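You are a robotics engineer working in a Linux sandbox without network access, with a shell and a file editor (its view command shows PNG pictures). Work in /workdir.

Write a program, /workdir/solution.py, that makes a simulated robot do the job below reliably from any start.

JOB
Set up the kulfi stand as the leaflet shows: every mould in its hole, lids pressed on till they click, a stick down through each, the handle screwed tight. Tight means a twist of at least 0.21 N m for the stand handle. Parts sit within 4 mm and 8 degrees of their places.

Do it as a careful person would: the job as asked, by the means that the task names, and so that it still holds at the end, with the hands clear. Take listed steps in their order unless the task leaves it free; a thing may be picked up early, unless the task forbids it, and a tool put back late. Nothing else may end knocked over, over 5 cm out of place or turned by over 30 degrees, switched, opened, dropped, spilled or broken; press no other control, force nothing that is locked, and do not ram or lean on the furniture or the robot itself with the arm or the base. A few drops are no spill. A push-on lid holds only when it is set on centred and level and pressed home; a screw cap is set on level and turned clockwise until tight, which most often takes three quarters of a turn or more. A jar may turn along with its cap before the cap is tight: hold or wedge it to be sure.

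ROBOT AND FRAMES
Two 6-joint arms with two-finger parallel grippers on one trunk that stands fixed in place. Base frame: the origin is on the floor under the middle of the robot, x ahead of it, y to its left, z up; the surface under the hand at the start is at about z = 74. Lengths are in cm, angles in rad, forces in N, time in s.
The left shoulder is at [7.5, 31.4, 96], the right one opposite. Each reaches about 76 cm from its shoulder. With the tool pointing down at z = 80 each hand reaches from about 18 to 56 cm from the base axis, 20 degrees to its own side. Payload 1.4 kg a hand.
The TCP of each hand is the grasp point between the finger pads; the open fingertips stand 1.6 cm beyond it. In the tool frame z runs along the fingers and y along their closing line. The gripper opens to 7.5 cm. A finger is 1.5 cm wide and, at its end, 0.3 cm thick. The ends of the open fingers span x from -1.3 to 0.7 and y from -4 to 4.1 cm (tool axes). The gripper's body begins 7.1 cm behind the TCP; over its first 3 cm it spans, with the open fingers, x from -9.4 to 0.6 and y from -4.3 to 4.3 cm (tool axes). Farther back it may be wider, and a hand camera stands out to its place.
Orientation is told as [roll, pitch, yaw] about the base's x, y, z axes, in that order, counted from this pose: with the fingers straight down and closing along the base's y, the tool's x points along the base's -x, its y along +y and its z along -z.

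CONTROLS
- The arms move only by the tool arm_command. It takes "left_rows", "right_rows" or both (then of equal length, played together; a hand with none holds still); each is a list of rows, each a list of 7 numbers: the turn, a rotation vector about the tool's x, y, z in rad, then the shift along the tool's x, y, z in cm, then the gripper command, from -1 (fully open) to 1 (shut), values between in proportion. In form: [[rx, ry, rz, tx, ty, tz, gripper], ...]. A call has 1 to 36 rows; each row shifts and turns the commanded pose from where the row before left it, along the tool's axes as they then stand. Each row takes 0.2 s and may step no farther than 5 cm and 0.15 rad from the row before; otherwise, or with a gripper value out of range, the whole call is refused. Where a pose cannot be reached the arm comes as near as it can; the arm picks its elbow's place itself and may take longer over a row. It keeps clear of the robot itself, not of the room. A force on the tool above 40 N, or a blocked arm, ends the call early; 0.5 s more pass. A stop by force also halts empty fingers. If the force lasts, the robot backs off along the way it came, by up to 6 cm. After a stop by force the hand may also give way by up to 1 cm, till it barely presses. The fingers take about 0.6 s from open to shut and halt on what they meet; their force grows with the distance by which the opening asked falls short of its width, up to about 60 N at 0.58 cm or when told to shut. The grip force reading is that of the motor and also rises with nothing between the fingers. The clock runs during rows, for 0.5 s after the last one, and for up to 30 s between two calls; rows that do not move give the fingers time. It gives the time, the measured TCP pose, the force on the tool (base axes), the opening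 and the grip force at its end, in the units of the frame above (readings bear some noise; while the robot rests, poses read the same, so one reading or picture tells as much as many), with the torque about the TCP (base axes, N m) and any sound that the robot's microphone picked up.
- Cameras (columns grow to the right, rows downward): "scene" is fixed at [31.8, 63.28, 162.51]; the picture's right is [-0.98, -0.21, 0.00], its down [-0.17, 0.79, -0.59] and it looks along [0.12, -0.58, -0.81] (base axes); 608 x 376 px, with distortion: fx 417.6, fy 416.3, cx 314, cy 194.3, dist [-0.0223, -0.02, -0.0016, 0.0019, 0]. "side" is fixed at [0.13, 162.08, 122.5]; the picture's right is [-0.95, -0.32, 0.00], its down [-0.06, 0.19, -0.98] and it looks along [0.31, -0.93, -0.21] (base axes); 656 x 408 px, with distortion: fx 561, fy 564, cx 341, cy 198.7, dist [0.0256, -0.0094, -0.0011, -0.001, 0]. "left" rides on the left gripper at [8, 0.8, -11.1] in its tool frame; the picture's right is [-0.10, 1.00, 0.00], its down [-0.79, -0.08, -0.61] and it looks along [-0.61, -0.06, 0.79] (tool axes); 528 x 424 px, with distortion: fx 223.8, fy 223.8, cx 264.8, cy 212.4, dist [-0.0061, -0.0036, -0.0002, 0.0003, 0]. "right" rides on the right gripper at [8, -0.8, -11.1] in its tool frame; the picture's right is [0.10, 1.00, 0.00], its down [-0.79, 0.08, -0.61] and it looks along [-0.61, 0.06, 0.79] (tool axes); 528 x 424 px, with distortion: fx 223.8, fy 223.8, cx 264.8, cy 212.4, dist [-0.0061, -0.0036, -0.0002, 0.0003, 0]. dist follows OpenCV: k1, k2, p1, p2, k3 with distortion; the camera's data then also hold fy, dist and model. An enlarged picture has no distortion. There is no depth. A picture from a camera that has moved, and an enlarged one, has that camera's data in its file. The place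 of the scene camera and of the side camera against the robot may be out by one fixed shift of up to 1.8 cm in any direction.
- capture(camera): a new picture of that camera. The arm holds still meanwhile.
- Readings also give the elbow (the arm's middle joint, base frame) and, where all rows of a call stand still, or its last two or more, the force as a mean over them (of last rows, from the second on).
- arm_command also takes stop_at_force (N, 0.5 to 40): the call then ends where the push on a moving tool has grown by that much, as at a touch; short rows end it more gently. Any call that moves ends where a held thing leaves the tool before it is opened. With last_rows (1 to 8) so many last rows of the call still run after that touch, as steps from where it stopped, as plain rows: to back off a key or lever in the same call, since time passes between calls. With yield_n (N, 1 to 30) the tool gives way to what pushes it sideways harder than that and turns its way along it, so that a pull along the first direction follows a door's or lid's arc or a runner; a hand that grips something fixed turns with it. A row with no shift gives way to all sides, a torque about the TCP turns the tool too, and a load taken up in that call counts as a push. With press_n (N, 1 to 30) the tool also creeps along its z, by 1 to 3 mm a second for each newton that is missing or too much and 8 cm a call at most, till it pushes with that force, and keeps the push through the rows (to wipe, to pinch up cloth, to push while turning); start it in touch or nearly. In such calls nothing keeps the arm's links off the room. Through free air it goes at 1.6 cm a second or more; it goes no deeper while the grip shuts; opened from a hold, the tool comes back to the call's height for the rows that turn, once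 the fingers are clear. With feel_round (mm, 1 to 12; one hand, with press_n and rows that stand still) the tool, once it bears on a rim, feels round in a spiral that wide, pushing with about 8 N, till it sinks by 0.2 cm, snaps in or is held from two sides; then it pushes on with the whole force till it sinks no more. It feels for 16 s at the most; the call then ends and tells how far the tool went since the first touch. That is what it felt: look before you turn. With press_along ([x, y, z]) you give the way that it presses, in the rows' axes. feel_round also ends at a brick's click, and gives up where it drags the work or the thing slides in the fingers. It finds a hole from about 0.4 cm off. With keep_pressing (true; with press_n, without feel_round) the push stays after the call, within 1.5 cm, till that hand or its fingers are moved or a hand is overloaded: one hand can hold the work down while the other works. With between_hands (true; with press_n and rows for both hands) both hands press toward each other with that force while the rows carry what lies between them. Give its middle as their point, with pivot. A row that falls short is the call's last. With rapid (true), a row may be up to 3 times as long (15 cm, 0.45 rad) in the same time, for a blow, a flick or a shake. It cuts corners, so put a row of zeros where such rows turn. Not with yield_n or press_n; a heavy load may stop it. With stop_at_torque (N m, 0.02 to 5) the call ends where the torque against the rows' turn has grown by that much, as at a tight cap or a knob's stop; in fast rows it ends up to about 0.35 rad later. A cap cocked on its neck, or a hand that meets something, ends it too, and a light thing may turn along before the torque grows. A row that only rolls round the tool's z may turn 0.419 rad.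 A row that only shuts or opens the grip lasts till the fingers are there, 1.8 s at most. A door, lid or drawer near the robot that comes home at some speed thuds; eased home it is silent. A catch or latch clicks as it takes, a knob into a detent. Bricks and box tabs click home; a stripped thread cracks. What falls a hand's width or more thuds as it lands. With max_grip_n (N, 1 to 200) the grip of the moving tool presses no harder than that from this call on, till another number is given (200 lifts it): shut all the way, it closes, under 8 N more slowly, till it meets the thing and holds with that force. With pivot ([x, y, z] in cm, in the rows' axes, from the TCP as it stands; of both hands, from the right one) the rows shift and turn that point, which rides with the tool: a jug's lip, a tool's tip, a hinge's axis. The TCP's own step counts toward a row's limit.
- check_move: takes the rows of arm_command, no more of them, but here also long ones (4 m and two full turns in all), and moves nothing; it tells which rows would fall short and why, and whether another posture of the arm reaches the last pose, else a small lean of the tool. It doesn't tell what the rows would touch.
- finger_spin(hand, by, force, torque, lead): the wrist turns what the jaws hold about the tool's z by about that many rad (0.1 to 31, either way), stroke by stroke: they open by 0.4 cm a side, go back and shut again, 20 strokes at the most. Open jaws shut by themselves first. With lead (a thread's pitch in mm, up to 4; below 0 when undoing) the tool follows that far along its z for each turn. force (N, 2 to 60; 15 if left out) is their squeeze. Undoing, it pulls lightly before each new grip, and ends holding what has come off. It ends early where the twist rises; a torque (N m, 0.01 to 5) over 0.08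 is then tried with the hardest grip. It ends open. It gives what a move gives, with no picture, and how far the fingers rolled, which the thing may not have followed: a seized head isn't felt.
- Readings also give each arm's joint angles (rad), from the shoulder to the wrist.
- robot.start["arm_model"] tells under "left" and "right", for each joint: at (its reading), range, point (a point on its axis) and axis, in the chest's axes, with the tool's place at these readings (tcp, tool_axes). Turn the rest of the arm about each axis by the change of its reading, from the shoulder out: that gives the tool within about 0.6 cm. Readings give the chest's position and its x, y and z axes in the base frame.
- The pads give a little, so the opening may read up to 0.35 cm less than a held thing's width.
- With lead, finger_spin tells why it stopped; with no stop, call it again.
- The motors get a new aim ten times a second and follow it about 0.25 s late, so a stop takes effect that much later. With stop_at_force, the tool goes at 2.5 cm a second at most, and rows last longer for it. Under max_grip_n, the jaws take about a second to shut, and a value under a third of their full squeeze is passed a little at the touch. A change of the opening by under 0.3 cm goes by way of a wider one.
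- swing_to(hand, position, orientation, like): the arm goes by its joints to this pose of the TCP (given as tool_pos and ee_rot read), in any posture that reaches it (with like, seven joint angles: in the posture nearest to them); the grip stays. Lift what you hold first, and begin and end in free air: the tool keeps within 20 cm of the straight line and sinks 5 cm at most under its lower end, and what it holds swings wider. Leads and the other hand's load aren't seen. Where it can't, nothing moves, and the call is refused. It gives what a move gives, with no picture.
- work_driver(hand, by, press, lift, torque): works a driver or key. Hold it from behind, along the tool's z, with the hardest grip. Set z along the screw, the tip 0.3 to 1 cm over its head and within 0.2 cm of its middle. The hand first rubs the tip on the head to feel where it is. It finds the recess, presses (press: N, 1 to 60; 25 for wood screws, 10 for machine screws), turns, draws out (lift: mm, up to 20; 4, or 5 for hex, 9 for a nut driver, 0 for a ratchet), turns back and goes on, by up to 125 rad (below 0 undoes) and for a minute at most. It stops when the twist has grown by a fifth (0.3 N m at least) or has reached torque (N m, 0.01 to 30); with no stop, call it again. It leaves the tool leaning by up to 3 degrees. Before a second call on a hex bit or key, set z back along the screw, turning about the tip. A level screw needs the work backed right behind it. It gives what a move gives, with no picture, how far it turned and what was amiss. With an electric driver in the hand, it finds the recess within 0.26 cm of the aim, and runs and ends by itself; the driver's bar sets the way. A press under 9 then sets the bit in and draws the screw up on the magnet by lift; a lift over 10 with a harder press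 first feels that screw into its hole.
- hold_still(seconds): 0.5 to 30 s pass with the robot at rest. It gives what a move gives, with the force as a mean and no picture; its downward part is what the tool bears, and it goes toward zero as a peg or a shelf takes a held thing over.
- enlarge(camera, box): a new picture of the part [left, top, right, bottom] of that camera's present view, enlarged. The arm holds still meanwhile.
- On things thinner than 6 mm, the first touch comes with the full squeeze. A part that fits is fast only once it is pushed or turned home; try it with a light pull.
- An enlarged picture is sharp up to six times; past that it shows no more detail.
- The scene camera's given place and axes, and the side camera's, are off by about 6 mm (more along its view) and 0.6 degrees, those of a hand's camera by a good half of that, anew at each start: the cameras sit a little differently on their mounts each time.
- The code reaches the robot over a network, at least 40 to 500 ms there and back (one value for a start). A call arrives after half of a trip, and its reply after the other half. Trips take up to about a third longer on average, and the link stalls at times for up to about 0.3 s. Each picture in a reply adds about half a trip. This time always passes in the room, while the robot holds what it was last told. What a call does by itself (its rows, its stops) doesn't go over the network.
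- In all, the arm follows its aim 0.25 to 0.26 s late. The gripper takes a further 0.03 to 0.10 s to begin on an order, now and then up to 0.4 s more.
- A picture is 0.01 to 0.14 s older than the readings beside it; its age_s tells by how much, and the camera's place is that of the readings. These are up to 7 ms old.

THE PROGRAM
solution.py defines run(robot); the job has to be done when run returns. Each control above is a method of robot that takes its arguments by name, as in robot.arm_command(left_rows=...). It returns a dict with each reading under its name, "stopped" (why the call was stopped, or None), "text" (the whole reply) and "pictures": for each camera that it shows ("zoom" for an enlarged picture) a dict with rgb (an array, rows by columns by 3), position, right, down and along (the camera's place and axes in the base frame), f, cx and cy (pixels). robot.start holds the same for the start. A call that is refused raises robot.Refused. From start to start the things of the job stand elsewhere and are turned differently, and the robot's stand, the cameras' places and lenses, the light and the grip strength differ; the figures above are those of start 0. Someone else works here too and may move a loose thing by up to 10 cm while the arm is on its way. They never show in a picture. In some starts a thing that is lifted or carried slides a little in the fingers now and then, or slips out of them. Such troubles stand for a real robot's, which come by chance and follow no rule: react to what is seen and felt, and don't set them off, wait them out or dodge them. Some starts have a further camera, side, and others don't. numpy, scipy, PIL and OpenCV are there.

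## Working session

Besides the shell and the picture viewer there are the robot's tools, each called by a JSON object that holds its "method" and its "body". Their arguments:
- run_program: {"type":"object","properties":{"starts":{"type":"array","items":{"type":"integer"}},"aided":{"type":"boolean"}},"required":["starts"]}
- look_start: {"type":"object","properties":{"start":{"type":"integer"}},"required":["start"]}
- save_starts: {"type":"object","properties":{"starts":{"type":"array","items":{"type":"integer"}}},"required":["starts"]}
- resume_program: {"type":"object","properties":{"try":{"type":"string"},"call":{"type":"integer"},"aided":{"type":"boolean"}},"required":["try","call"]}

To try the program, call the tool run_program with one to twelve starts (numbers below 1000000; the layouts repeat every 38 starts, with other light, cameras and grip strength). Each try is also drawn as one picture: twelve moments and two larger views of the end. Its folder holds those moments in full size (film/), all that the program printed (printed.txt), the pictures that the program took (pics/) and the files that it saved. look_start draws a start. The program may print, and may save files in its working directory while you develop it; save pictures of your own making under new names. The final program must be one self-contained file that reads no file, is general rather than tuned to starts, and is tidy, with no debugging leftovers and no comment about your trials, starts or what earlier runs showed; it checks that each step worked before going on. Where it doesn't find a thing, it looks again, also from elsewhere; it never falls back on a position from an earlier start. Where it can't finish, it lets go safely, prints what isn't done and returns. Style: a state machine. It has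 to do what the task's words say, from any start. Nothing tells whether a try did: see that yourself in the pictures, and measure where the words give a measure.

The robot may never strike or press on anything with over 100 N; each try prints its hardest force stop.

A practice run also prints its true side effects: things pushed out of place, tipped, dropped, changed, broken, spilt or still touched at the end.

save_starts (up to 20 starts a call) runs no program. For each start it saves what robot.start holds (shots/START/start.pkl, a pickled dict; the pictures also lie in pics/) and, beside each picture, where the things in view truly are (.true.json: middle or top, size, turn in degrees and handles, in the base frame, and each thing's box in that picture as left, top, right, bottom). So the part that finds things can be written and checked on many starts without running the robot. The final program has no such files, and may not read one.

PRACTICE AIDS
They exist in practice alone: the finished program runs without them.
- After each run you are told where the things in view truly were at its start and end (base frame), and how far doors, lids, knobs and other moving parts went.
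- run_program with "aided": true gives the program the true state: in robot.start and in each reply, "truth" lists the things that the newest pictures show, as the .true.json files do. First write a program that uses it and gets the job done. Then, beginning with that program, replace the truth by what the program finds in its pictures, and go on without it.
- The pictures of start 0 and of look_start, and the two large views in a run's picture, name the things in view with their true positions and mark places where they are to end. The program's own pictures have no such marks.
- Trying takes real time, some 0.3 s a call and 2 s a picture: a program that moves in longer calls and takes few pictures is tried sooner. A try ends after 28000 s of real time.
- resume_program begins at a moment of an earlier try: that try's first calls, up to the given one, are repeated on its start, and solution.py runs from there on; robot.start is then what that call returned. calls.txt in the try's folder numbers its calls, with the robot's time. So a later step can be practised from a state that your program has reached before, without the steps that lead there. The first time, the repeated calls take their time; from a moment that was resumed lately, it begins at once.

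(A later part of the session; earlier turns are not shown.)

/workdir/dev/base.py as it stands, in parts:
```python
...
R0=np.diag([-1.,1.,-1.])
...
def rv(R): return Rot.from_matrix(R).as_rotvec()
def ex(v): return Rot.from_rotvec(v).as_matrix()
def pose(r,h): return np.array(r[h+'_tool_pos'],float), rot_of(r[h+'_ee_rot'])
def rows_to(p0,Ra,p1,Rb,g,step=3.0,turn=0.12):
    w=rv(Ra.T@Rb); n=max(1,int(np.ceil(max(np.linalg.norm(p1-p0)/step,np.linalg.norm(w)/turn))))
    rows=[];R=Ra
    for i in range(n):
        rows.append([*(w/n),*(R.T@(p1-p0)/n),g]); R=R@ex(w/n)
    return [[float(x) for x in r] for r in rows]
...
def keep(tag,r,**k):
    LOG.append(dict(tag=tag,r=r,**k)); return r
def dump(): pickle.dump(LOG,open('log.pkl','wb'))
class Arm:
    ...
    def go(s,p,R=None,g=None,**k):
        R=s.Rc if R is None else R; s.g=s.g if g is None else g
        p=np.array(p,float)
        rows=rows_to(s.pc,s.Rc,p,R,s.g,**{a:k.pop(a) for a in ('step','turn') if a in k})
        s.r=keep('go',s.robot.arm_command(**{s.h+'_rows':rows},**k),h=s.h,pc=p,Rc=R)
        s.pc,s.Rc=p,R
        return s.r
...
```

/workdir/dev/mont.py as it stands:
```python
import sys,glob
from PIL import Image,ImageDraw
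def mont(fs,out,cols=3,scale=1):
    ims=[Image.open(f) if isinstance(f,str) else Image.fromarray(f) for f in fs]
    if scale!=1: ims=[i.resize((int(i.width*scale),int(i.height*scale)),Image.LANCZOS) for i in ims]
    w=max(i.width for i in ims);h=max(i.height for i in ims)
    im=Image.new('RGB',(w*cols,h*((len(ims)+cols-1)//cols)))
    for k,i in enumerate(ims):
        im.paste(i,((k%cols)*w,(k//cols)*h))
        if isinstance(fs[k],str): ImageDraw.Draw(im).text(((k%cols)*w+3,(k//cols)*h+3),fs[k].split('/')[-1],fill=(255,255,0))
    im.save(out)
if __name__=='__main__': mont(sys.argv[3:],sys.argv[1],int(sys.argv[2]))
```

{"method": "run_program", "body": {"starts": [0], "aided": true}}

```text
start 0: the program ran to its end; ended at 37 s after 42 calls; force stops 0; side effects: none; picture: runs/005_start0/film.png
truly, at the start (base frame, cm): kulfi stand middle [52.1, 5.3, 78.1], turned -90.0 degrees; holder plate middle [54.7, -27.7, 76.0], turned -78.0 degrees; kulfi mould middle [36.2, 39.6, 79.6], turned -89.0 degrees; kulfi mould middle [36.5, 31.5, 79.6], turned -89.0 degrees; kulfi mould middle [36.7, 23.3, 79.6], turned -89.0 degrees; kulfi mould middle [44.7, 39.9, 79.6], turned -89.0 degrees; kulfi mould middle [45.0, 31.7, 79.6], turned -89.0 degrees; kulfi mould middle [45.2, 23.5, 79.6], turned -89.0 degrees; bamboo stick middle [54.0, 42.1, 81.7], turned -89.0 degrees; bamboo stick middle [54.5, 37.9, 81.7], turned -89.0 degrees; bamboo stick middle [54.4, 33.9, 81.7], turned -89.0 degrees; bamboo stick middle [54.5, 29.9, 81.7], turned -89.0 degrees; bamboo stick middle [54.4, 25.9, 81.7], turned -89.0 degrees; bamboo stick middle [54.5, 22.1, 81.7], turned -89.0 degrees; mould lid middle [37.7, -9.5, 76.2], turned -92.0 degrees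; mould lid middle [37.5, -17.3, 76.2], turned -92.0 degrees
truly, at the end (base frame, cm): kulfi stand middle [52.1, 5.3, 78.1], turned -90.0 degrees; holder plate middle [53.8, -22.5, 76.0], turned -78.0 degrees; kulfi mould middle [36.2, 39.6, 79.6], turned -89.0 degrees; kulfi mould middle [36.5, 31.5, 79.6], turned -89.0 degrees; kulfi mould middle [36.7, 23.3, 79.6], turned -89.0 degrees; kulfi mould middle [44.7, 39.9, 79.6], turned -89.0 degrees; kulfi mould middle [45.0, 31.7, 79.6], turned -89.0 degrees; kulfi mould middle [45.2, 23.5, 79.6], turned -89.0 degrees; bamboo stick middle [54.0, 42.1, 81.7], turned -89.0 degrees; bamboo stick middle [54.5, 37.9, 81.7], turned -89.0 degrees; bamboo stick middle [54.4, 33.9, 81.7], turned -89.0 degrees; bamboo stick middle [54.5, 29.9, 81.7], turned -89.0 degrees; bamboo stick middle [54.4, 25.9, 81.7], turned -89.0 degrees; bamboo stick middle [54.5, 22.1, 81.7], turned -89.0 degrees; mould lid middle [37.7, -9.5, 76.2], turned -92.0 degrees; mould lid middle [37.5, -17.3, 76.2], turned -92.0 degrees
```

```bash
cd /workdir; d=$(ls -d runs/* | tail -1); fs=($(ls $d/pics/*.png | grep -v /000_)); echo ${#fs[@]}; python3 dev/mont.py pics/a.png 3 ${fs[@]:0:12};  python3 dev/mont.py pics/b.png 3 ${fs[@]:12:12}
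```

```text
20
```

View /workdir/pics/a.png

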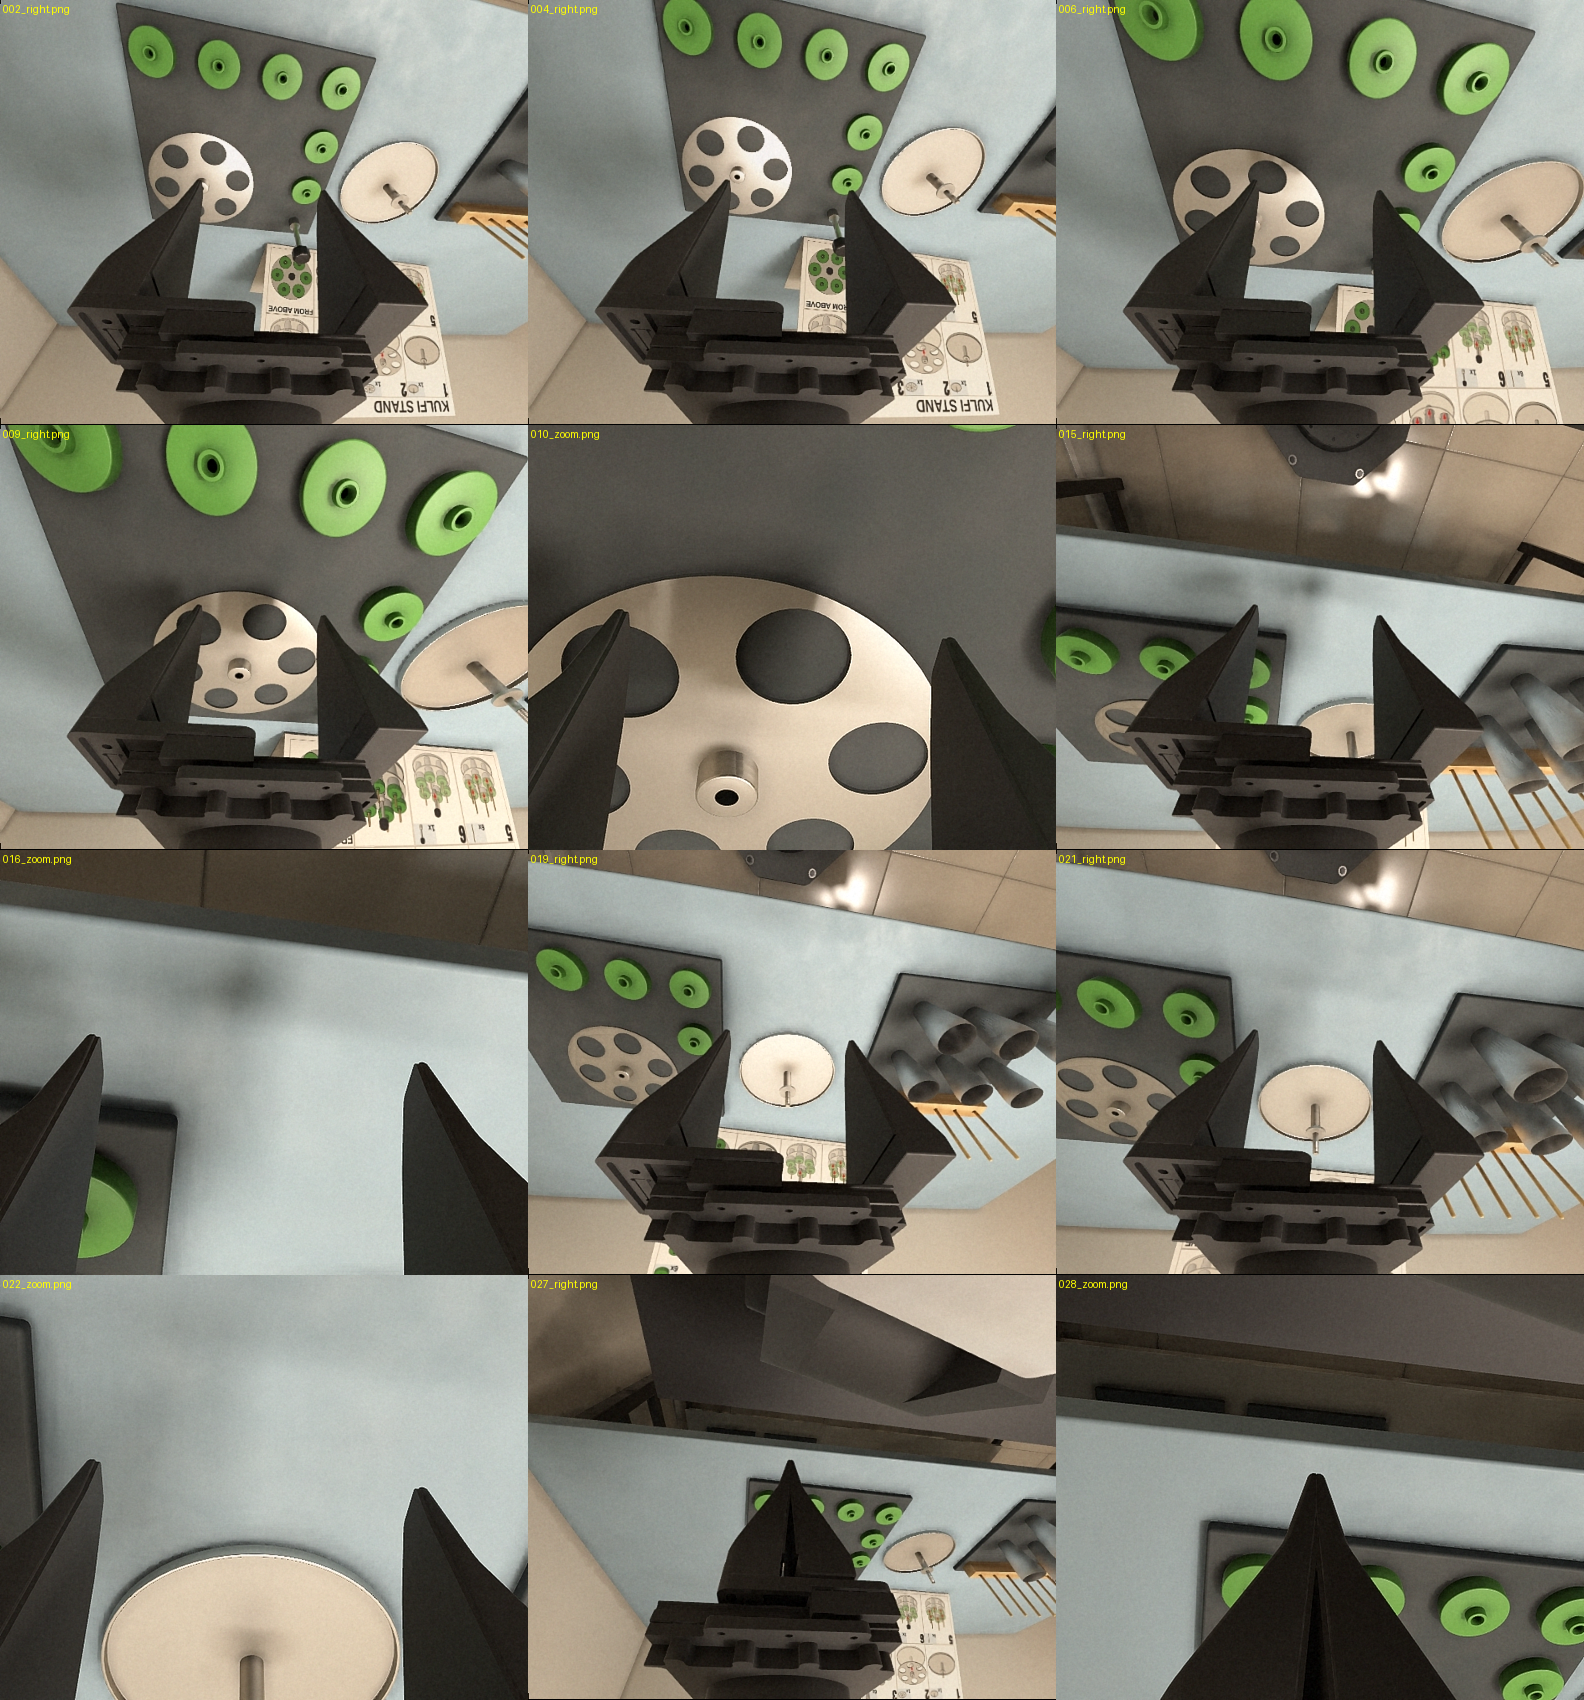

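View /workdir/pics/b.png

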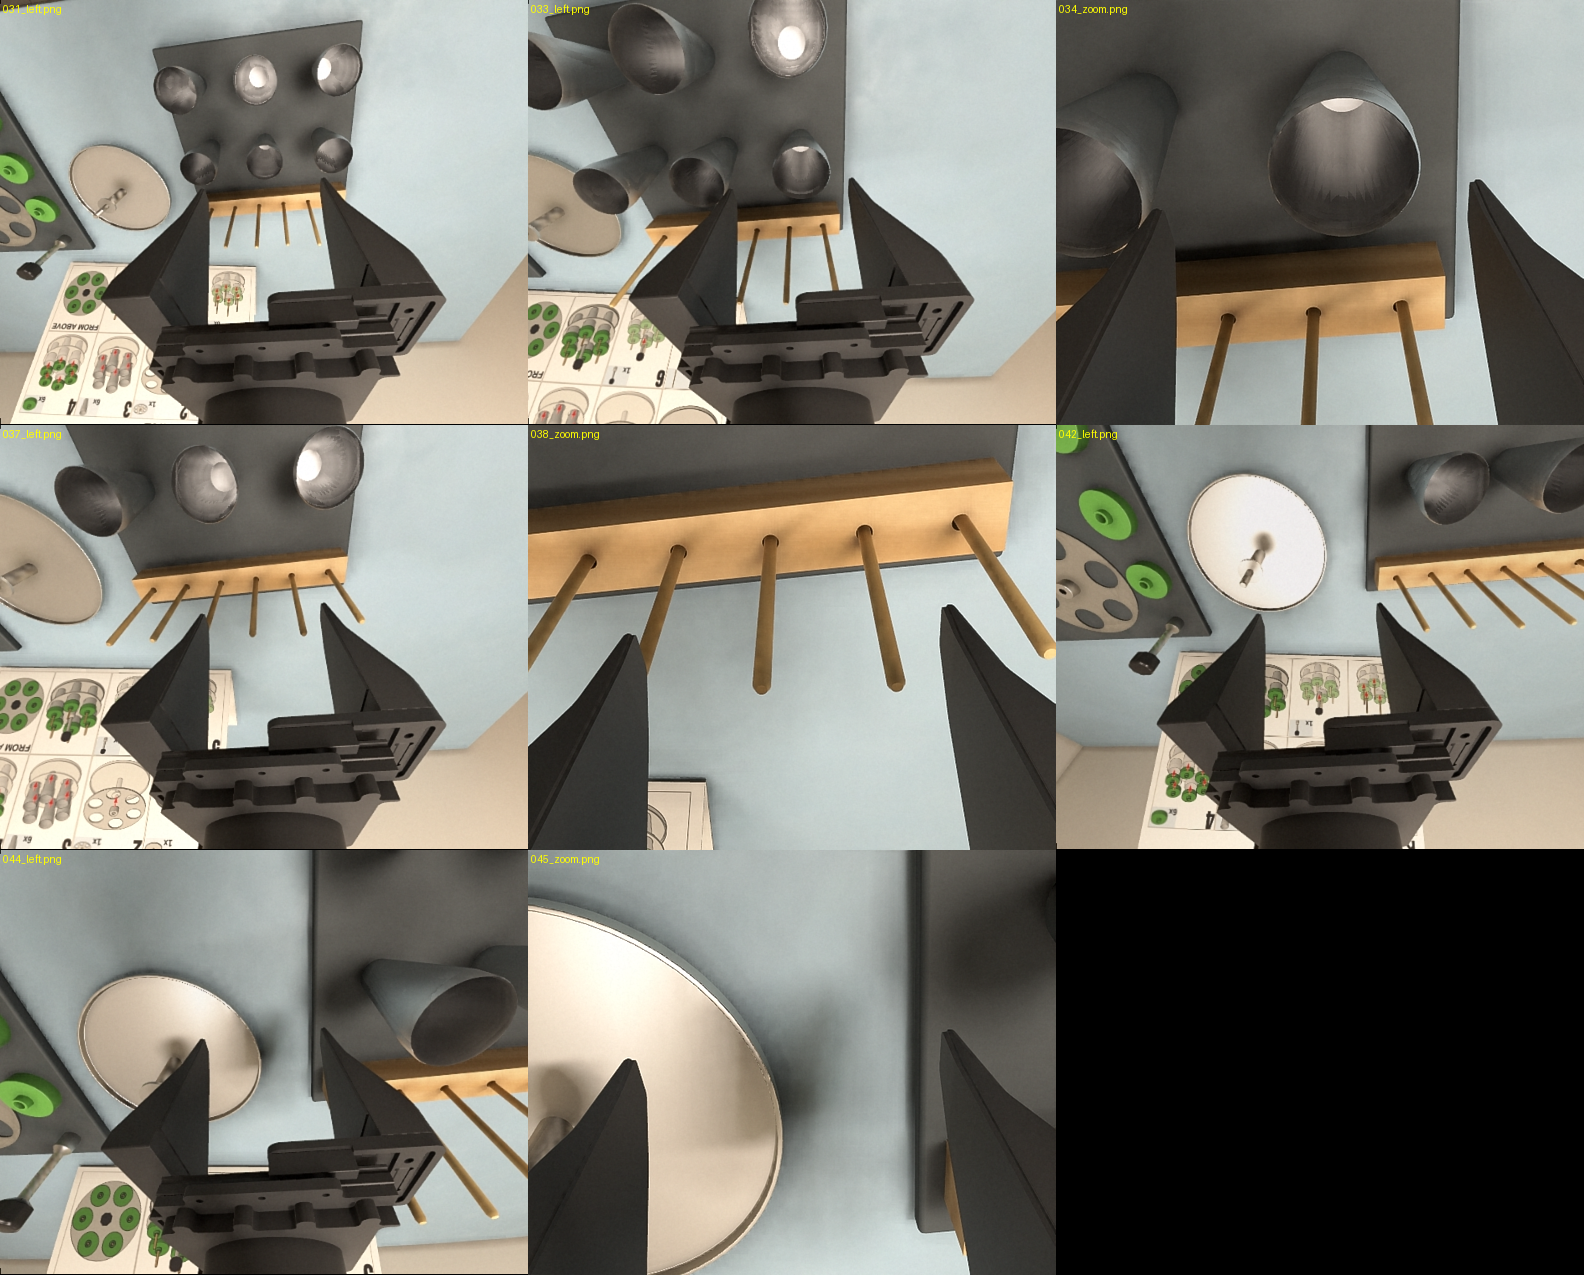

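```bash
cd /workdir; d=$(ls -d runs/* | tail -1); cat > dev/showlog.py <<'E'
import sys; sys.path.insert(0,'/workdir/dev')
from base import *
L=pickle.load(open(sys.argv[1]+'/log.pkl','rb'))
for i,e in enumerate(L):
    r=e['r']
    if 'pc' in e:
        p,R=pose(r,e['h']); print(i,e['h'],r['time'],'cmd',e['pc'],'err',p-e['pc'],np.degrees(rv(R@e['Rc'].T)),r['stopped'],[l for l in r['text'].split('\n') if not l.startswith(('left','right','time','chest'))], np.array(r[e['h']+'_joint angles']))
    else: print(i,e['tag'],[t['centre'] for t in r.get('truth',[]) if t['name']=='holder plate'], sorted(set(t['name'] for t in r.get('truth',[]))))
E
python3 dev/showlog.py $d | cut -c1-330
```

```text
0 right 2.4 cmd [ 42. -20.  98.] err [-0.23  0.05  0.02] [ 0.172 -0.114  0.115] None [] [0.244 0.579 0.    1.075 1.485 1.567 0.243]
1 overR [[54.7, -27.7, 76.0]] ['bamboo stick', 'holder plate', 'kulfi mould', 'kulfi stand', 'mould lid']
2 right 3.4 cmd [ 54.7 -27.7  96. ] err [-10.41   6.18   1.54] [ 0.172 -0.172 -0.114] None [] [0.195 0.689 0.    0.915 1.534 1.569 0.197]
3 plate [[54.7, -27.7, 76.0]] ['bamboo stick', 'holder plate', 'kulfi mould', 'kulfi stand', 'mould lid']
4 right 4.8 cmd [ 54.7 -27.7  84. ] err [-10.06   6.26   1.61] [ 0.172 -0.286  0.   ] None [] [0.195 0.714 0.    1.349 1.073 1.569 0.195]
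5 plate [[54.7, -27.7, 76.0]] ['bamboo stick', 'holder plate', 'kulfi mould', 'kulfi stand', 'mould lid']
6 right 5.9 cmd [ 54.7 -27.7  80. ] err [-10.07   6.26   1.62] [ 0.172 -0.172  0.   ] None [] [0.195 0.766 0.    1.424 0.946 1.569 0.195]
7 plate [[53.8, -22.5, 76.0]] ['bamboo stick', 'holder plate', 'kulfi mould', 'kulfi stand', 'mould lid']
8 platez [[53.8, -22.5, 76.0]] ['bamboo stick', 'holder plate', 'kulfi mould', 'kulfi stand', 'mould lid']
9 right 7.6 cmd [ 54.7 -27.7  92. ] err [-10.39   6.04   0.98] [ 0.     0.458 -0.115] None [] [0.192 0.675 0.    1.122 1.353 1.569 0.192]
10 right 10.0 cmd [37.7 -9.5 92. ] err [-10.32   6.15   1.32] [0.172 0.115 0.172] None [] [0.799 0.389 0.    1.545 1.206 1.567 0.796]
11 right 11.3 cmd [37.7 -9.5 81. ] err [-10.26   6.35   1.6 ] [ 0.458 -0.114  0.115] None [] [0.803 0.518 0.    1.801 0.815 1.566 0.801]
12 lid [[53.8, -22.5, 76.0]] ['bamboo stick', 'holder plate', 'kulfi mould', 'kulfi stand', 'mould lid']
13 lidz [[53.8, -22.5, 76.0]] ['bamboo stick', 'holder plate', 'kulfi mould', 'kulfi stand', 'mould lid']
14 right 13.2 cmd [37.7 -9.5 94. ] err [-10.3    5.98   1.11] [-0.     0.401  0.115] None [] [0.798 0.384 0.    1.482 1.281 1.566 0.796]
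15 right 14.6 cmd [52.1  5.3 94. ] err [-18.55  -2.29   1.5 ] [ 0.63  -0.172  0.058] None [] [0.799 0.806 0.    0.794 1.532 1.566 0.799]
16 stand [[53.8, -22.5, 76.0]] ['bamboo stick', 'holder plate', 'kulfi mould', 'kulfi stand', 'mould lid']
17 right 15.8 cmd [52.1  5.3 86. ] err [-18.48  -2.07   1.36] [ 0.63  -0.172  0.058] None [] [0.803 0.798 0.    1.134 1.201 1.566 0.801]
18 stand [[53.8, -22.5, 76.0]] ['bamboo stick', 'holder plate', 'kulfi mould', 'kulfi stand', 'mould lid']
19 standz [[53.8, -22.5, 76.0]] ['bamboo stick', 'holder plate', 'kulfi mould', 'kulfi stand', 'mould lid']
20 right 17.1 cmd [52.1  5.3 98. ] err [-18.58  -2.33  -2.14] [ 0.803 -0.4    0.117] None [] [0.799 0.799 0.    0.791 1.538 1.567 0.798]
21 right 20.5 cmd [ 35. -30.  98.] err [-18.35  -2.49  -2.69] [-0.001 -0.688 -0.229] None [] [-0.166 -0.483  0.     2.293  1.319  1.569 -0.164]
22 right 21.2 cmd [ 35. -30.  98.] err [-18.34  -2.48  -2.69] [-0.116 -0.687 -0.23 ] None [] [-0.166 -0.483  0.     2.293  1.319  1.569 -0.162]
23 shut [[53.8, -22.5, 76.0]] ['bamboo stick', 'holder plate', 'kulfi mould', 'kulfi stand', 'mould lid']
24 shutz [[53.8, -22.5, 76.0]] ['bamboo stick', 'holder plate', 'kulfi mould', 'kulfi stand', 'mould lid']
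25 left 23.8 cmd [42. 32. 98.] err [ 0.01  0.06 -0.04] [ 0.    -0.286  0.   ] None [] [-0.052  0.531  0.     1.154  1.454  1.569 -0.051]
26 overL [[53.8, -22.5, 76.0]] ['bamboo stick', 'holder plate', 'kulfi mould', 'kulfi stand', 'mould lid']
27 left 25.4 cmd [44.7 39.9 88. ] err [ 0.03 -0.12  0.08] [ 0.115 -0.115  0.057] None [] [-0.223  0.712  0.     1.253  1.175  1.573 -0.222]
28 mould [[53.8, -22.5, 76.0]] ['bamboo stick', 'holder plate', 'kulfi mould', 'kulfi stand', 'mould lid']
29 mouldz [[53.8, -22.5, 76.0]] ['bamboo stick', 'holder plate', 'kulfi mould', 'kulfi stand', 'mould lid']
30 left 26.6 cmd [44.7 39.9 94. ] err [-0.02 -0.09 -0.01] [ 0.115 -0.115  0.057] None [] [-0.223  0.696  0.     1.044  1.398  1.573 -0.222]
31 left 28.0 cmd [54.5 29.9 92. ] err [-2.16  5.34  0.  ] [ 0.794 -7.22  -0.064] None [] [-0.103  0.929  0.     0.7    1.386  1.571 -0.105]
32 stick [[53.8, -22.5, 76.0]] ['bamboo stick', 'holder plate', 'kulfi mould', 'kulfi stand', 'mould lid']
33 stickz [[53.8, -22.5, 76.0]] ['bamboo stick', 'holder plate', 'kulfi mould', 'kulfi stand', 'mould lid']
34 left 28.9 cmd [54.5 29.9 98. ] err [-2.    5.34 -5.68] [ 0.793 -7.793 -0.06 ] None [] [-0.103  0.927  0.     0.688  1.389  1.571 -0.103]
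35 left 31.1 cmd [52.1  5.3 98. ] err [-1.9   7.59 -5.19] [-3.08  -8.309 -0.11 ] None [] [0.337 0.929 0.    0.667 1.391 1.567 0.335]
36 standL [[53.8, -22.5, 76.0]] ['bamboo stick', 'holder plate', 'kulfi mould', 'kulfi stand', 'mould lid']
37 left 32.5 cmd [52.1  5.3 86. ] err [-4.66  8.54 -4.47] [-0.745 -1.318 -0.009] None [] [0.337 0.948 0.    1.091 1.077 1.567 0.339]
38 standL [[53.8, -22.5, 76.0]] ['bamboo stick', 'holder plate', 'kulfi mould', 'kulfi stand', 'mould lid']
39 standLz [[53.8, -22.5, 76.0]] ['bamboo stick', 'holder plate', 'kulfi mould', 'kulfi stand', 'mould lid']
40 left 34.0 cmd [52.1  5.3 98. ] err [-1.72  7.59 -5.33] [-3.19  -8.425 -0.064] None [] [0.337 0.935 0.    0.66  1.389 1.567 0.337]
41 left 37.0 cmd [35. 35. 98.] err [-4.88  9.   -5.19] [ 0.286 -0.286  0.001] None [] [-0.456  0.187  0.     1.827  1.121  1.574 -0.456]
```

```bash
cd /workdir; cat >> dev/base.py <<'E'
class Kin:
    J=[0,1,3,4,5,6]
    def __init__(s,start,h):
        m=start['arm_model'][h]; o=np.array(start['chest position']); C=np.array(start['chest axes']).T
        s.q0=np.array(m['at'])[s.J]; s.lim=np.array(m['range'])[s.J]
        s.pt=np.array(m['point'])[s.J]@C.T+o; a=np.array(m['axis'])[s.J]@C.T; s.ax=a/np.linalg.norm(a,axis=1)[:,None]
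        s.tcp=C@np.array(m['tcp'])+o; s.R=Rot.from_matrix(C@np.array(m['tool_axes']).T).as_matrix()
    def fk(s,q,jac=False):
        R=np.eye(3); t=np.zeros(3); A=[];P=[]
        for i in range(6):
            A.append(R@s.ax[i]); P.append(R@s.pt[i]+t)
            Ri=cv2.Rodrigues(s.ax[i]*(q[i]-s.q0[i]))[0]
            t=t+R@(s.pt[i]-Ri@s.pt[i]); R=R@Ri
        p=R@s.tcp+t
        if not jac: return p,R@s.R
        A=np.array(A);P=np.array(P)
        return p,R@s.R,np.vstack([np.cross(A,p-P).T,A.T])
    def ik(s,p,R,q=None,n=60):
        q=(s.q0 if q is None else q).copy(); W=np.array([1,1,1,20,20,20.])
        for _ in range(n):
            pp,RR,J=s.fk(q,True); e=np.r_[p-pp,cv2.Rodrigues(R@RR.T)[0].ravel()]*W; J=J*W[:,None]
            if np.linalg.norm(e)<1e-3: break
            d=np.linalg.solve(J.T@J+0.05*np.eye(6),J.T@e); q+=d*min(1,0.3/np.abs(d).max())
        return q,np.linalg.norm(e)
    def base(s): return s.pt[0]
def aim(kin,p,pitch,turn=0.):
    d=np.array(p)-kin.base(); a=np.arctan2(d[1],d[0])+np.radians(turn)
    return ex([0,0,a])@ex([0,-np.radians(pitch),0])@R0
def joints(r,h): return np.array(r[h+'_joint angles'])[Kin.J]
E
cat > dev/e3.py <<'E'
def run(robot):
    h='right'; k=Kin(robot.start,h); p0,Ra=pose(robot.start,h); f=open('out.txt','w')
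    for pitch in (0,15,30,45):
        for z in (78,86,96):
            last=None
            for r_ in np.arange(36,72,2.):
                p=k.base()+r_*np.array([np.cos(.6),np.sin(.6),0]); p[2]=z; R=aim(k,p,pitch)
                rows=rows_to(p0,Ra,p,R,-1,step=100,turn=3)
                t=robot.check_move(right_rows=rows)['text']; q,e=k.ik(p,R)
                if 'short' in t:
                    print(pitch,z,'ok to',last,'| first short',r_,q,round(e,2),t[35:110],file=f); break
                last=(r_,q)
    f.close()
E
cat dev/base.py dev/e3.py > solution.py
python3 - <<'E'
import sys; sys.path.insert(0,'dev')
from base import *
st=pickle.load(open('shots/0/start.pkl','rb'))
L=pickle.load(open('runs/005_start0/log.pkl','rb'))
K={h:Kin(st,h) for h in ('left','right')}
for e in L[::3]:
    h=e['h']; p,R=pose(e['r'],h); pp,RR=K[h].fk(joints(e['r'],h)); print(h,pp-p,np.degrees(rv(RR@R.T)))
for s in range(0,38,6):
    st=pickle.load(open(f'shots/{s}/start.pkl','rb')); print(st['chest position'],st['chest axes'],st['arm_model']['right']['point'][0],st['right_tool_pos'],st['left_tool_pos'],st['right_ee_rot'])
E
```

```text
right [ 0.007 -0.    -0.007] [ 0.073  0.016 -0.064]Traceback (most recent call last):
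  File "<stdin>", line 7, in <module>
  File "/workdir/dev/base.py", line 8, in pose
    def pose(r,h): return np.array(r[h+'_tool_pos'],float), rot_of(r[h+'_ee_rot'])
                                   ~^^^^^^^^^^^^^^^
KeyError: 'right_tool_pos'
```

{"method": "run_program", "body": {"starts": [0]}}

```text
start 0: the program ran to its end; ended at 7 s after 137 calls; force stops 0; side effects: none; picture: runs/006_start0/film.png
truly, at the start (base frame, cm): kulfi stand middle [52.1, 5.3, 78.1], turned -90.0 degrees; holder plate middle [54.7, -27.7, 76.0], turned -78.0 degrees; kulfi mould middle [36.2, 39.6, 79.6], turned -89.0 degrees; kulfi mould middle [36.5, 31.5, 79.6], turned -89.0 degrees; kulfi mould middle [36.7, 23.3, 79.6], turned -89.0 degrees; kulfi mould middle [44.7, 39.9, 79.6], turned -89.0 degrees; kulfi mould middle [45.0, 31.7, 79.6], turned -89.0 degrees; kulfi mould middle [45.2, 23.5, 79.6], turned -89.0 degrees; bamboo stick middle [54.0, 42.1, 81.7], turned -89.0 degrees; bamboo stick middle [54.5, 37.9, 81.7], turned -89.0 degrees; bamboo stick middle [54.4, 33.9, 81.7], turned -89.0 degrees; bamboo stick middle [54.5, 29.9, 81.7], turned -89.0 degrees; bamboo stick middle [54.4, 25.9, 81.7], turned -89.0 degrees; bamboo stick middle [54.5, 22.1, 81.7], turned -89.0 degrees; mould lid middle [37.7, -9.5, 76.2], turned -92.0 degrees; mould lid middle [37.5, -17.3, 76.2], turned -92.0 degrees
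truly, at the end (base frame, cm): kulfi stand middle [52.1, 5.3, 78.1], turned -90.0 degrees; holder plate middle [54.7, -27.7, 76.0], turned -78.0 degrees; kulfi mould middle [36.2, 39.6, 79.6], turned -89.0 degrees; kulfi mould middle [36.5, 31.5, 79.6], turned -89.0 degrees; kulfi mould middle [36.7, 23.3, 79.6], turned -89.0 degrees; kulfi mould middle [44.7, 39.9, 79.6], turned -89.0 degrees; kulfi mould middle [45.0, 31.7, 79.6], turned -89.0 degrees; kulfi mould middle [45.2, 23.5, 79.6], turned -89.0 degrees; bamboo stick middle [54.0, 42.1, 81.7], turned -89.0 degrees; bamboo stick middle [54.5, 37.9, 81.7], turned -89.0 degrees; bamboo stick middle [54.4, 33.9, 81.7], turned -89.0 degrees; bamboo stick middle [54.5, 29.9, 81.7], turned -89.0 degrees; bamboo stick middle [54.4, 25.9, 81.7], turned -89.0 degrees; bamboo stick middle [54.5, 22.1, 81.7], turned -89.0 degrees; mould lid middle [37.7, -9.5, 76.2], turned -92.0 degrees; mould lid middle [37.5, -17.3, 76.2], turned -92.0 degrees
```

```bash
cd /workdir; d=$(ls -d runs/* | tail -1); cat $d/out.txt
```

```text
0 78 ok to (np.float64(48.0), array([ 0.6  ,  1.272,  0.608,  1.261,  1.571, -0.   ])) | first short 50.0 [ 0.6    1.472  0.207  1.46   1.571 -0.   ] 1.47 (row 1: the arm can't take that pose from this posture; short by 1.4 cm and
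0 86 ok to (np.float64(46.0), array([ 0.6  ,  1.074,  0.68 ,  1.388,  1.571, -0.   ])) | first short 48.0 [ 0.6    1.377  0.082  1.682  1.571 -0.   ] 0.8 (row 1: joint 4 at its end (1 is at the shoulder); short by 1.0 cm and 0.01
0 96 ok to (np.float64(40.0), array([ 0.6  ,  0.727,  0.913,  1.502,  1.571, -0.   ])) | first short 42.0 [ 0.6    0.868  0.663  1.611  1.571 -0.   ] 0.0 (row 1: joint 4 at its end (1 is at the shoulder); short by 1.3 cm and 0.01
15 78 ok to (np.float64(54.0), array([ 0.6  ,  1.234,  0.672,  0.974,  1.571, -0.   ])) | first short 56.0 [ 0.6    1.457  0.226  1.196  1.571 -0.   ] 1.12 (row 1: the arm can't take that pose from this posture; short by 1.0 cm and
15 86 ok to (np.float64(52.0), array([ 0.6  ,  1.044,  0.724,  1.111,  1.571, -0.   ])) | first short 54.0 [ 0.6    1.303  0.216  1.36   1.571 -0.   ] 0.81 (row 1: the arm can't take that pose from this posture; short by 0.5 cm and
15 96 ok to (np.float64(48.0), array([ 0.6  ,  0.845,  0.693,  1.342,  1.571, -0.   ])) | first short 50.0 [ 0.6    0.946  0.522  1.407  1.571 -0.   ] 0.44 (row 1: joint 4 at its end (1 is at the shoulder); short by 0.5 cm and 0.0 
30 78 ok to (np.float64(60.0), array([ 0.6  ,  1.229,  0.736,  0.653,  1.571, -0.   ])) | first short 62.0 [ 0.6    1.341  0.515  0.758  1.571 -0.   ] 0.41 (row 1: the arm is stretched; short by 0.5 cm and 0.0 rad; no clear posture
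30 86 ok to (np.float64(60.0), array([ 0.6  ,  1.238,  0.398,  0.981,  1.571, -0.   ])) | first short 62.0 [ 0.6    1.388  0.111  1.117  1.571 -0.   ] 1.91 (row 1: the arm can't take that pose from this posture; short by 2.9 cm and
30 96 ok to (np.float64(56.0), array([ 0.6  ,  0.987,  0.483,  1.148,  1.571, -0.   ])) | first short 58.0 [ 0.6    1.249 -0.019  1.384  1.571 -0.   ] 1.37 (row 1: the arm can't take that pose from this posture; short by 2.3 cm and
45 78 ok to (np.float64(66.0), array([ 0.6  ,  1.296,  0.717,  0.343,  1.571, -0.   ])) | first short 68.0 [ 0.6    1.455  0.396  0.505  1.571 -0.   ] 0.66 (row 1: the arm is stretched; short by 0.7 cm and 0.017 rad; no clear postu
45 86 ok to (np.float64(66.0), array([ 0.6  ,  1.237,  0.518,  0.602,  1.571, -0.   ])) | first short 68.0 [ 0.6    1.409  0.181  0.764  1.571 -0.   ] 1.77 (row 1: the arm is stretched; short by 2.3 cm and 0.035 rad; no clear postu
45 96 ok to (np.float64(62.0), array([ 0.6  ,  0.939,  0.693,  0.724,  1.571, -0.   ])) | first short 64.0 [ 0.6    1.109  0.377  0.87   1.571 -0.   ] 0.67 (row 1: the arm is stretched; short by 0.8 cm and 0.017 rad; no clear postu
```

```bash
cd /workdir; cat > dev/e4.py <<'E'
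def run(robot):
    keep('start',robot.start)
    for h,sg in (('right',-1),('left',1)):
        A=Arm(robot,h); k=Kin(robot.start,h)
        y0=-21 if h=='right' else 31
        poses=[(42,y0,100,10,0),(46,y0,97,20,0),(38,y0,95,0,0),(42,y0,97,10,40),(42,y0,97,10,-40),(42,y0,97,0,80),(42,y0,97,0,-80),
               (50,y0,95,25,0),(45,y0+8*sg,96,15,0),(45,y0-8*sg,96,15,0),(40,6,96,20,0),(40,6,90,20,0),(44,6,92,28,0),(34,y0,100,30,0),(42,y0,100,10,0)]
        for x,y,z,pit,tu in poses:
            p=np.array([x,y,z],float); R=aim(k,p,pit,tu); q,e=k.ik(p,R)
            if e>0.01 or q[2]<0.55 or q[3]>1.5: print('skip',h,p,q); continue
            r=A.go(p,R); r=robot.hold_still(seconds=0.5)
            keep('view',robot.capture(camera=h),h=h,rd=r,pc=p,Rc=R)
        p=np.array([28,36*sg,100.]); A.go(p,aim(k,p,0))
    dump()
E
cat dev/base.py dev/e4.py > solution.py
```

```text
(no output)
```

{"method": "run_program", "body": {"starts": [0,3,9], "aided": true}}

```text
start 0: the program ran to its end; ended at 103 s after 92 calls; force stops 0; side effects: none; picture: runs/007_start0/film.png
truly, at the start (base frame, cm): kulfi stand middle [52.1, 5.3, 78.1], turned -90.0 degrees; holder plate middle [54.7, -27.7, 76.0], turned -78.0 degrees; kulfi mould middle [36.2, 39.6, 79.6], turned -89.0 degrees; kulfi mould middle [36.5, 31.5, 79.6], turned -89.0 degrees; kulfi mould middle [36.7, 23.3, 79.6], turned -89.0 degrees; kulfi mould middle [44.7, 39.9, 79.6], turned -89.0 degrees; kulfi mould middle [45.0, 31.7, 79.6], turned -89.0 degrees; kulfi mould middle [45.2, 23.5, 79.6], turned -89.0 degrees; bamboo stick middle [54.0, 42.1, 81.7], turned -89.0 degrees; bamboo stick middle [54.5, 37.9, 81.7], turned -89.0 degrees; bamboo stick middle [54.4, 33.9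, 81.7], turned -89.0 degrees; bamboo stick middle [54.5, 29.9, 81.7], turned -89.0 degrees; bamboo stick middle [54.4, 25.9, 81.7], turned -89.0 degrees; bamboo stick middle [54.5, 22.1, 81.7], turned -89.0 degrees; mould lid middle [37.7, -9.5, 76.2], turned -92.0 degrees; mould lid middle [37.5, -17.3, 76.2], turned -92.0 degrees
truly, at the end (base frame, cm): kulfi stand middle [52.1, 5.3, 78.1], turned -90.0 degrees; holder plate middle [54.7, -27.7, 76.0], turned -78.0 degrees; kulfi mould middle [36.2, 39.6, 79.6], turned -89.0 degrees; kulfi mould middle [36.5, 31.5, 79.6], turned -89.0 degrees; kulfi mould middle [36.7, 23.3, 79.6], turned -89.0 degrees; kulfi mould middle [44.7, 39.9, 79.6], turned -89.0 degrees; kulfi mould middle [45.0, 31.7, 79.6], turned -89.0 degrees; kulfi mould middle [45.2, 23.5, 79.6], turned -89.0 degrees; bamboo stick middle [54.0, 42.1, 81.7], turned -89.0 degrees; bamboo stick middle [54.5, 37.9, 81.7], turned -89.0 degrees; bamboo stick middle [54.4, 33.9, 81.7], turned -89.0 degrees; bamboo stick middle [54.5, 29.9, 81.7], turned -89.0 degrees; bamboo stick middle [54.4, 25.9, 81.7], turned -89.0 degrees; bamboo stick middle [54.5, 22.1, 81.7], turned -89.0 degrees; mould lid middle [37.7, -9.5, 76.2], turned -92.0 degrees; mould lid middle [37.5, -17.3, 76.2], turned -92.0 degrees

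start 3: the program ran to its end; ended at 127 s after 92 calls; force stops 0; side effects: none; picture: runs/007_start3/film.png
truly, at the start (base frame, cm): kulfi stand middle [49.7, 7.1, 78.1], turned -97.0 degrees; holder plate middle [51.3, -26.3, 76.0], turned -73.0 degrees; kulfi mould middle [35.3, 40.3, 79.6], turned -88.0 degrees; kulfi mould middle [35.5, 32.1, 79.6], turned -88.0 degrees; kulfi mould middle [35.8, 23.9, 79.6], turned -88.0 degrees; kulfi mould middle [43.8, 40.5, 79.6], turned -88.0 degrees; kulfi mould middle [44.0, 32.3, 79.6], turned -88.0 degrees; kulfi mould middle [44.3, 24.1, 79.6], turned -88.0 degrees; bamboo stick middle [53.0, 42.8, 81.7], turned -88.0 degrees; bamboo stick middle [53.4, 38.6, 81.7], turned -88.0 degrees; bamboo stick middle [53.5, 34.6, 81.7], turned -88.0 degrees; bamboo stick middle [53.6, 30.6, 81.7], turned -88.0 degrees; bamboo stick middle [53.5, 26.6, 81.7], turned -88.0 degrees; bamboo stick middle [53.6, 22.8, 81.7], turned -88.0 degrees; mould lid middle [32.8, -9.6, 76.2], turned -87.0 degrees; mould lid middle [33.3, -17.4, 76.2], turned -87.0 degrees
truly, at the end (base frame, cm): kulfi stand middle [49.7, 7.1, 78.1], turned -97.0 degrees; holder plate middle [51.3, -26.3, 76.0], turned -73.0 degrees; kulfi mould middle [35.3, 40.3, 79.6], turned -88.0 degrees; kulfi mould middle [35.5, 32.1, 79.6], turned -88.0 degrees; kulfi mould middle [35.8, 23.9, 79.6], turned -88.0 degrees; kulfi mould middle [43.8, 40.5, 79.6], turned -88.0 degrees; kulfi mould middle [44.0, 32.3, 79.6], turned -88.0 degrees; kulfi mould middle [44.3, 24.1, 79.6], turned -88.0 degrees; bamboo stick middle [53.0, 42.8, 81.7], turned -88.0 degrees; bamboo stick middle [53.4, 38.6, 81.7], turned -88.0 degrees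; bamboo stick middle [53.5, 34.6, 81.7], turned -88.0 degrees; bamboo stick middle [53.6, 30.6, 81.7], turned -88.0 degrees; bamboo stick middle [53.5, 26.6, 81.7], turned -88.0 degrees; bamboo stick middle [53.6, 22.8, 81.7], turned -88.0 degrees; mould lid middle [32.8, -9.6, 76.2], turned -87.0 degrees; mould lid middle [33.3, -17.4, 76.2], turned -87.0 degrees

start 9: the program ran to its end; ended at 106 s after 92 calls; force stops 0; side effects: none; picture: runs/007_start9/film.png
truly, at the start (base frame, cm): kulfi stand middle [49.5, 6.6, 78.1], turned -90.0 degrees; holder plate middle [56.1, -26.2, 76.0], turned -69.0 degrees; kulfi mould middle [36.5, 40.2, 79.6], turned -90.0 degrees; kulfi mould middle [36.5, 32.0, 79.6], turned -90.0 degrees; kulfi mould middle [36.5, 23.8, 79.6], turned -90.0 degrees; kulfi mould middle [45.0, 40.2, 79.6], turned -90.0 degrees; kulfi mould middle [45.0, 32.0, 79.6], turned -90.0 degrees; kulfi mould middle [45.0, 23.8, 79.6], turned -90.0 degrees; bamboo stick middle [54.3, 42.2, 81.7], turned -90.0 degrees; bamboo stick middle [54.7, 38.0, 81.7], turned -90.0 degrees; bamboo stick middle [54.5, 34.0, 81.7], turned -90.0 degrees; bamboo stick middle [54.5, 30.0, 81.7], turned -90.0 degrees; bamboo stick middle [54.3, 26.0, 81.7], turned -90.0 degrees; bamboo stick middle [54.3, 22.2, 81.7], turned -90.0 degrees; mould lid middle [36.5, -10.8, 76.2], turned -83.0 degrees; mould lid middle [37.5, -18.6, 76.2], turned -83.0 degrees
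truly, at the end (base frame, cm): kulfi stand middle [49.5, 6.6, 78.1], turned -90.0 degrees; holder plate middle [56.1, -26.2, 76.0], turned -69.0 degrees; kulfi mould middle [36.5, 40.2, 79.6], turned -90.0 degrees; kulfi mould middle [36.5, 32.0, 79.6], turned -90.0 degrees; kulfi mould middle [36.5, 23.8, 79.6], turned -90.0 degrees; kulfi mould middle [45.0, 40.2, 79.6], turned -90.0 degrees; kulfi mould middle [45.0, 32.0, 79.6], turned -90.0 degrees; kulfi mould middle [45.0, 23.8, 79.6], turned -90.0 degrees; bamboo stick middle [54.3, 42.2, 81.7], turned -90.0 degrees; bamboo stick middle [54.7, 38.0, 81.7], turned -90.0 degrees; bamboo stick middle [54.5, 34.0, 81.7], turned -90.0 degrees; bamboo stick middle [54.5, 30.0, 81.7], turned -90.0 degrees; bamboo stick middle [54.3, 26.0, 81.7], turned -90.0 degrees; bamboo stick middle [54.3, 22.2, 81.7], turned -90.0 degrees; mould lid middle [36.5, -10.8, 76.2], turned -83.0 degrees; mould lid middle [37.5, -18.6, 76.2], turned -83.0 degrees
```

```bash
cd /workdir; ls runs; d=$(ls -d runs/* | tail -1); fs=($(ls $d/pics/*.png | grep -v /000_)); echo ${#fs[@]}; python3 - <<E
import sys; sys.path.insert(0,'dev')
from mont import mont
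mont("${fs[*]}".split(),'pics/a.png',6,0.6)
E
```

```text
003_start0
004_start0
005_start0
006_start0
007_start0
007_start3
007_start9
30
```

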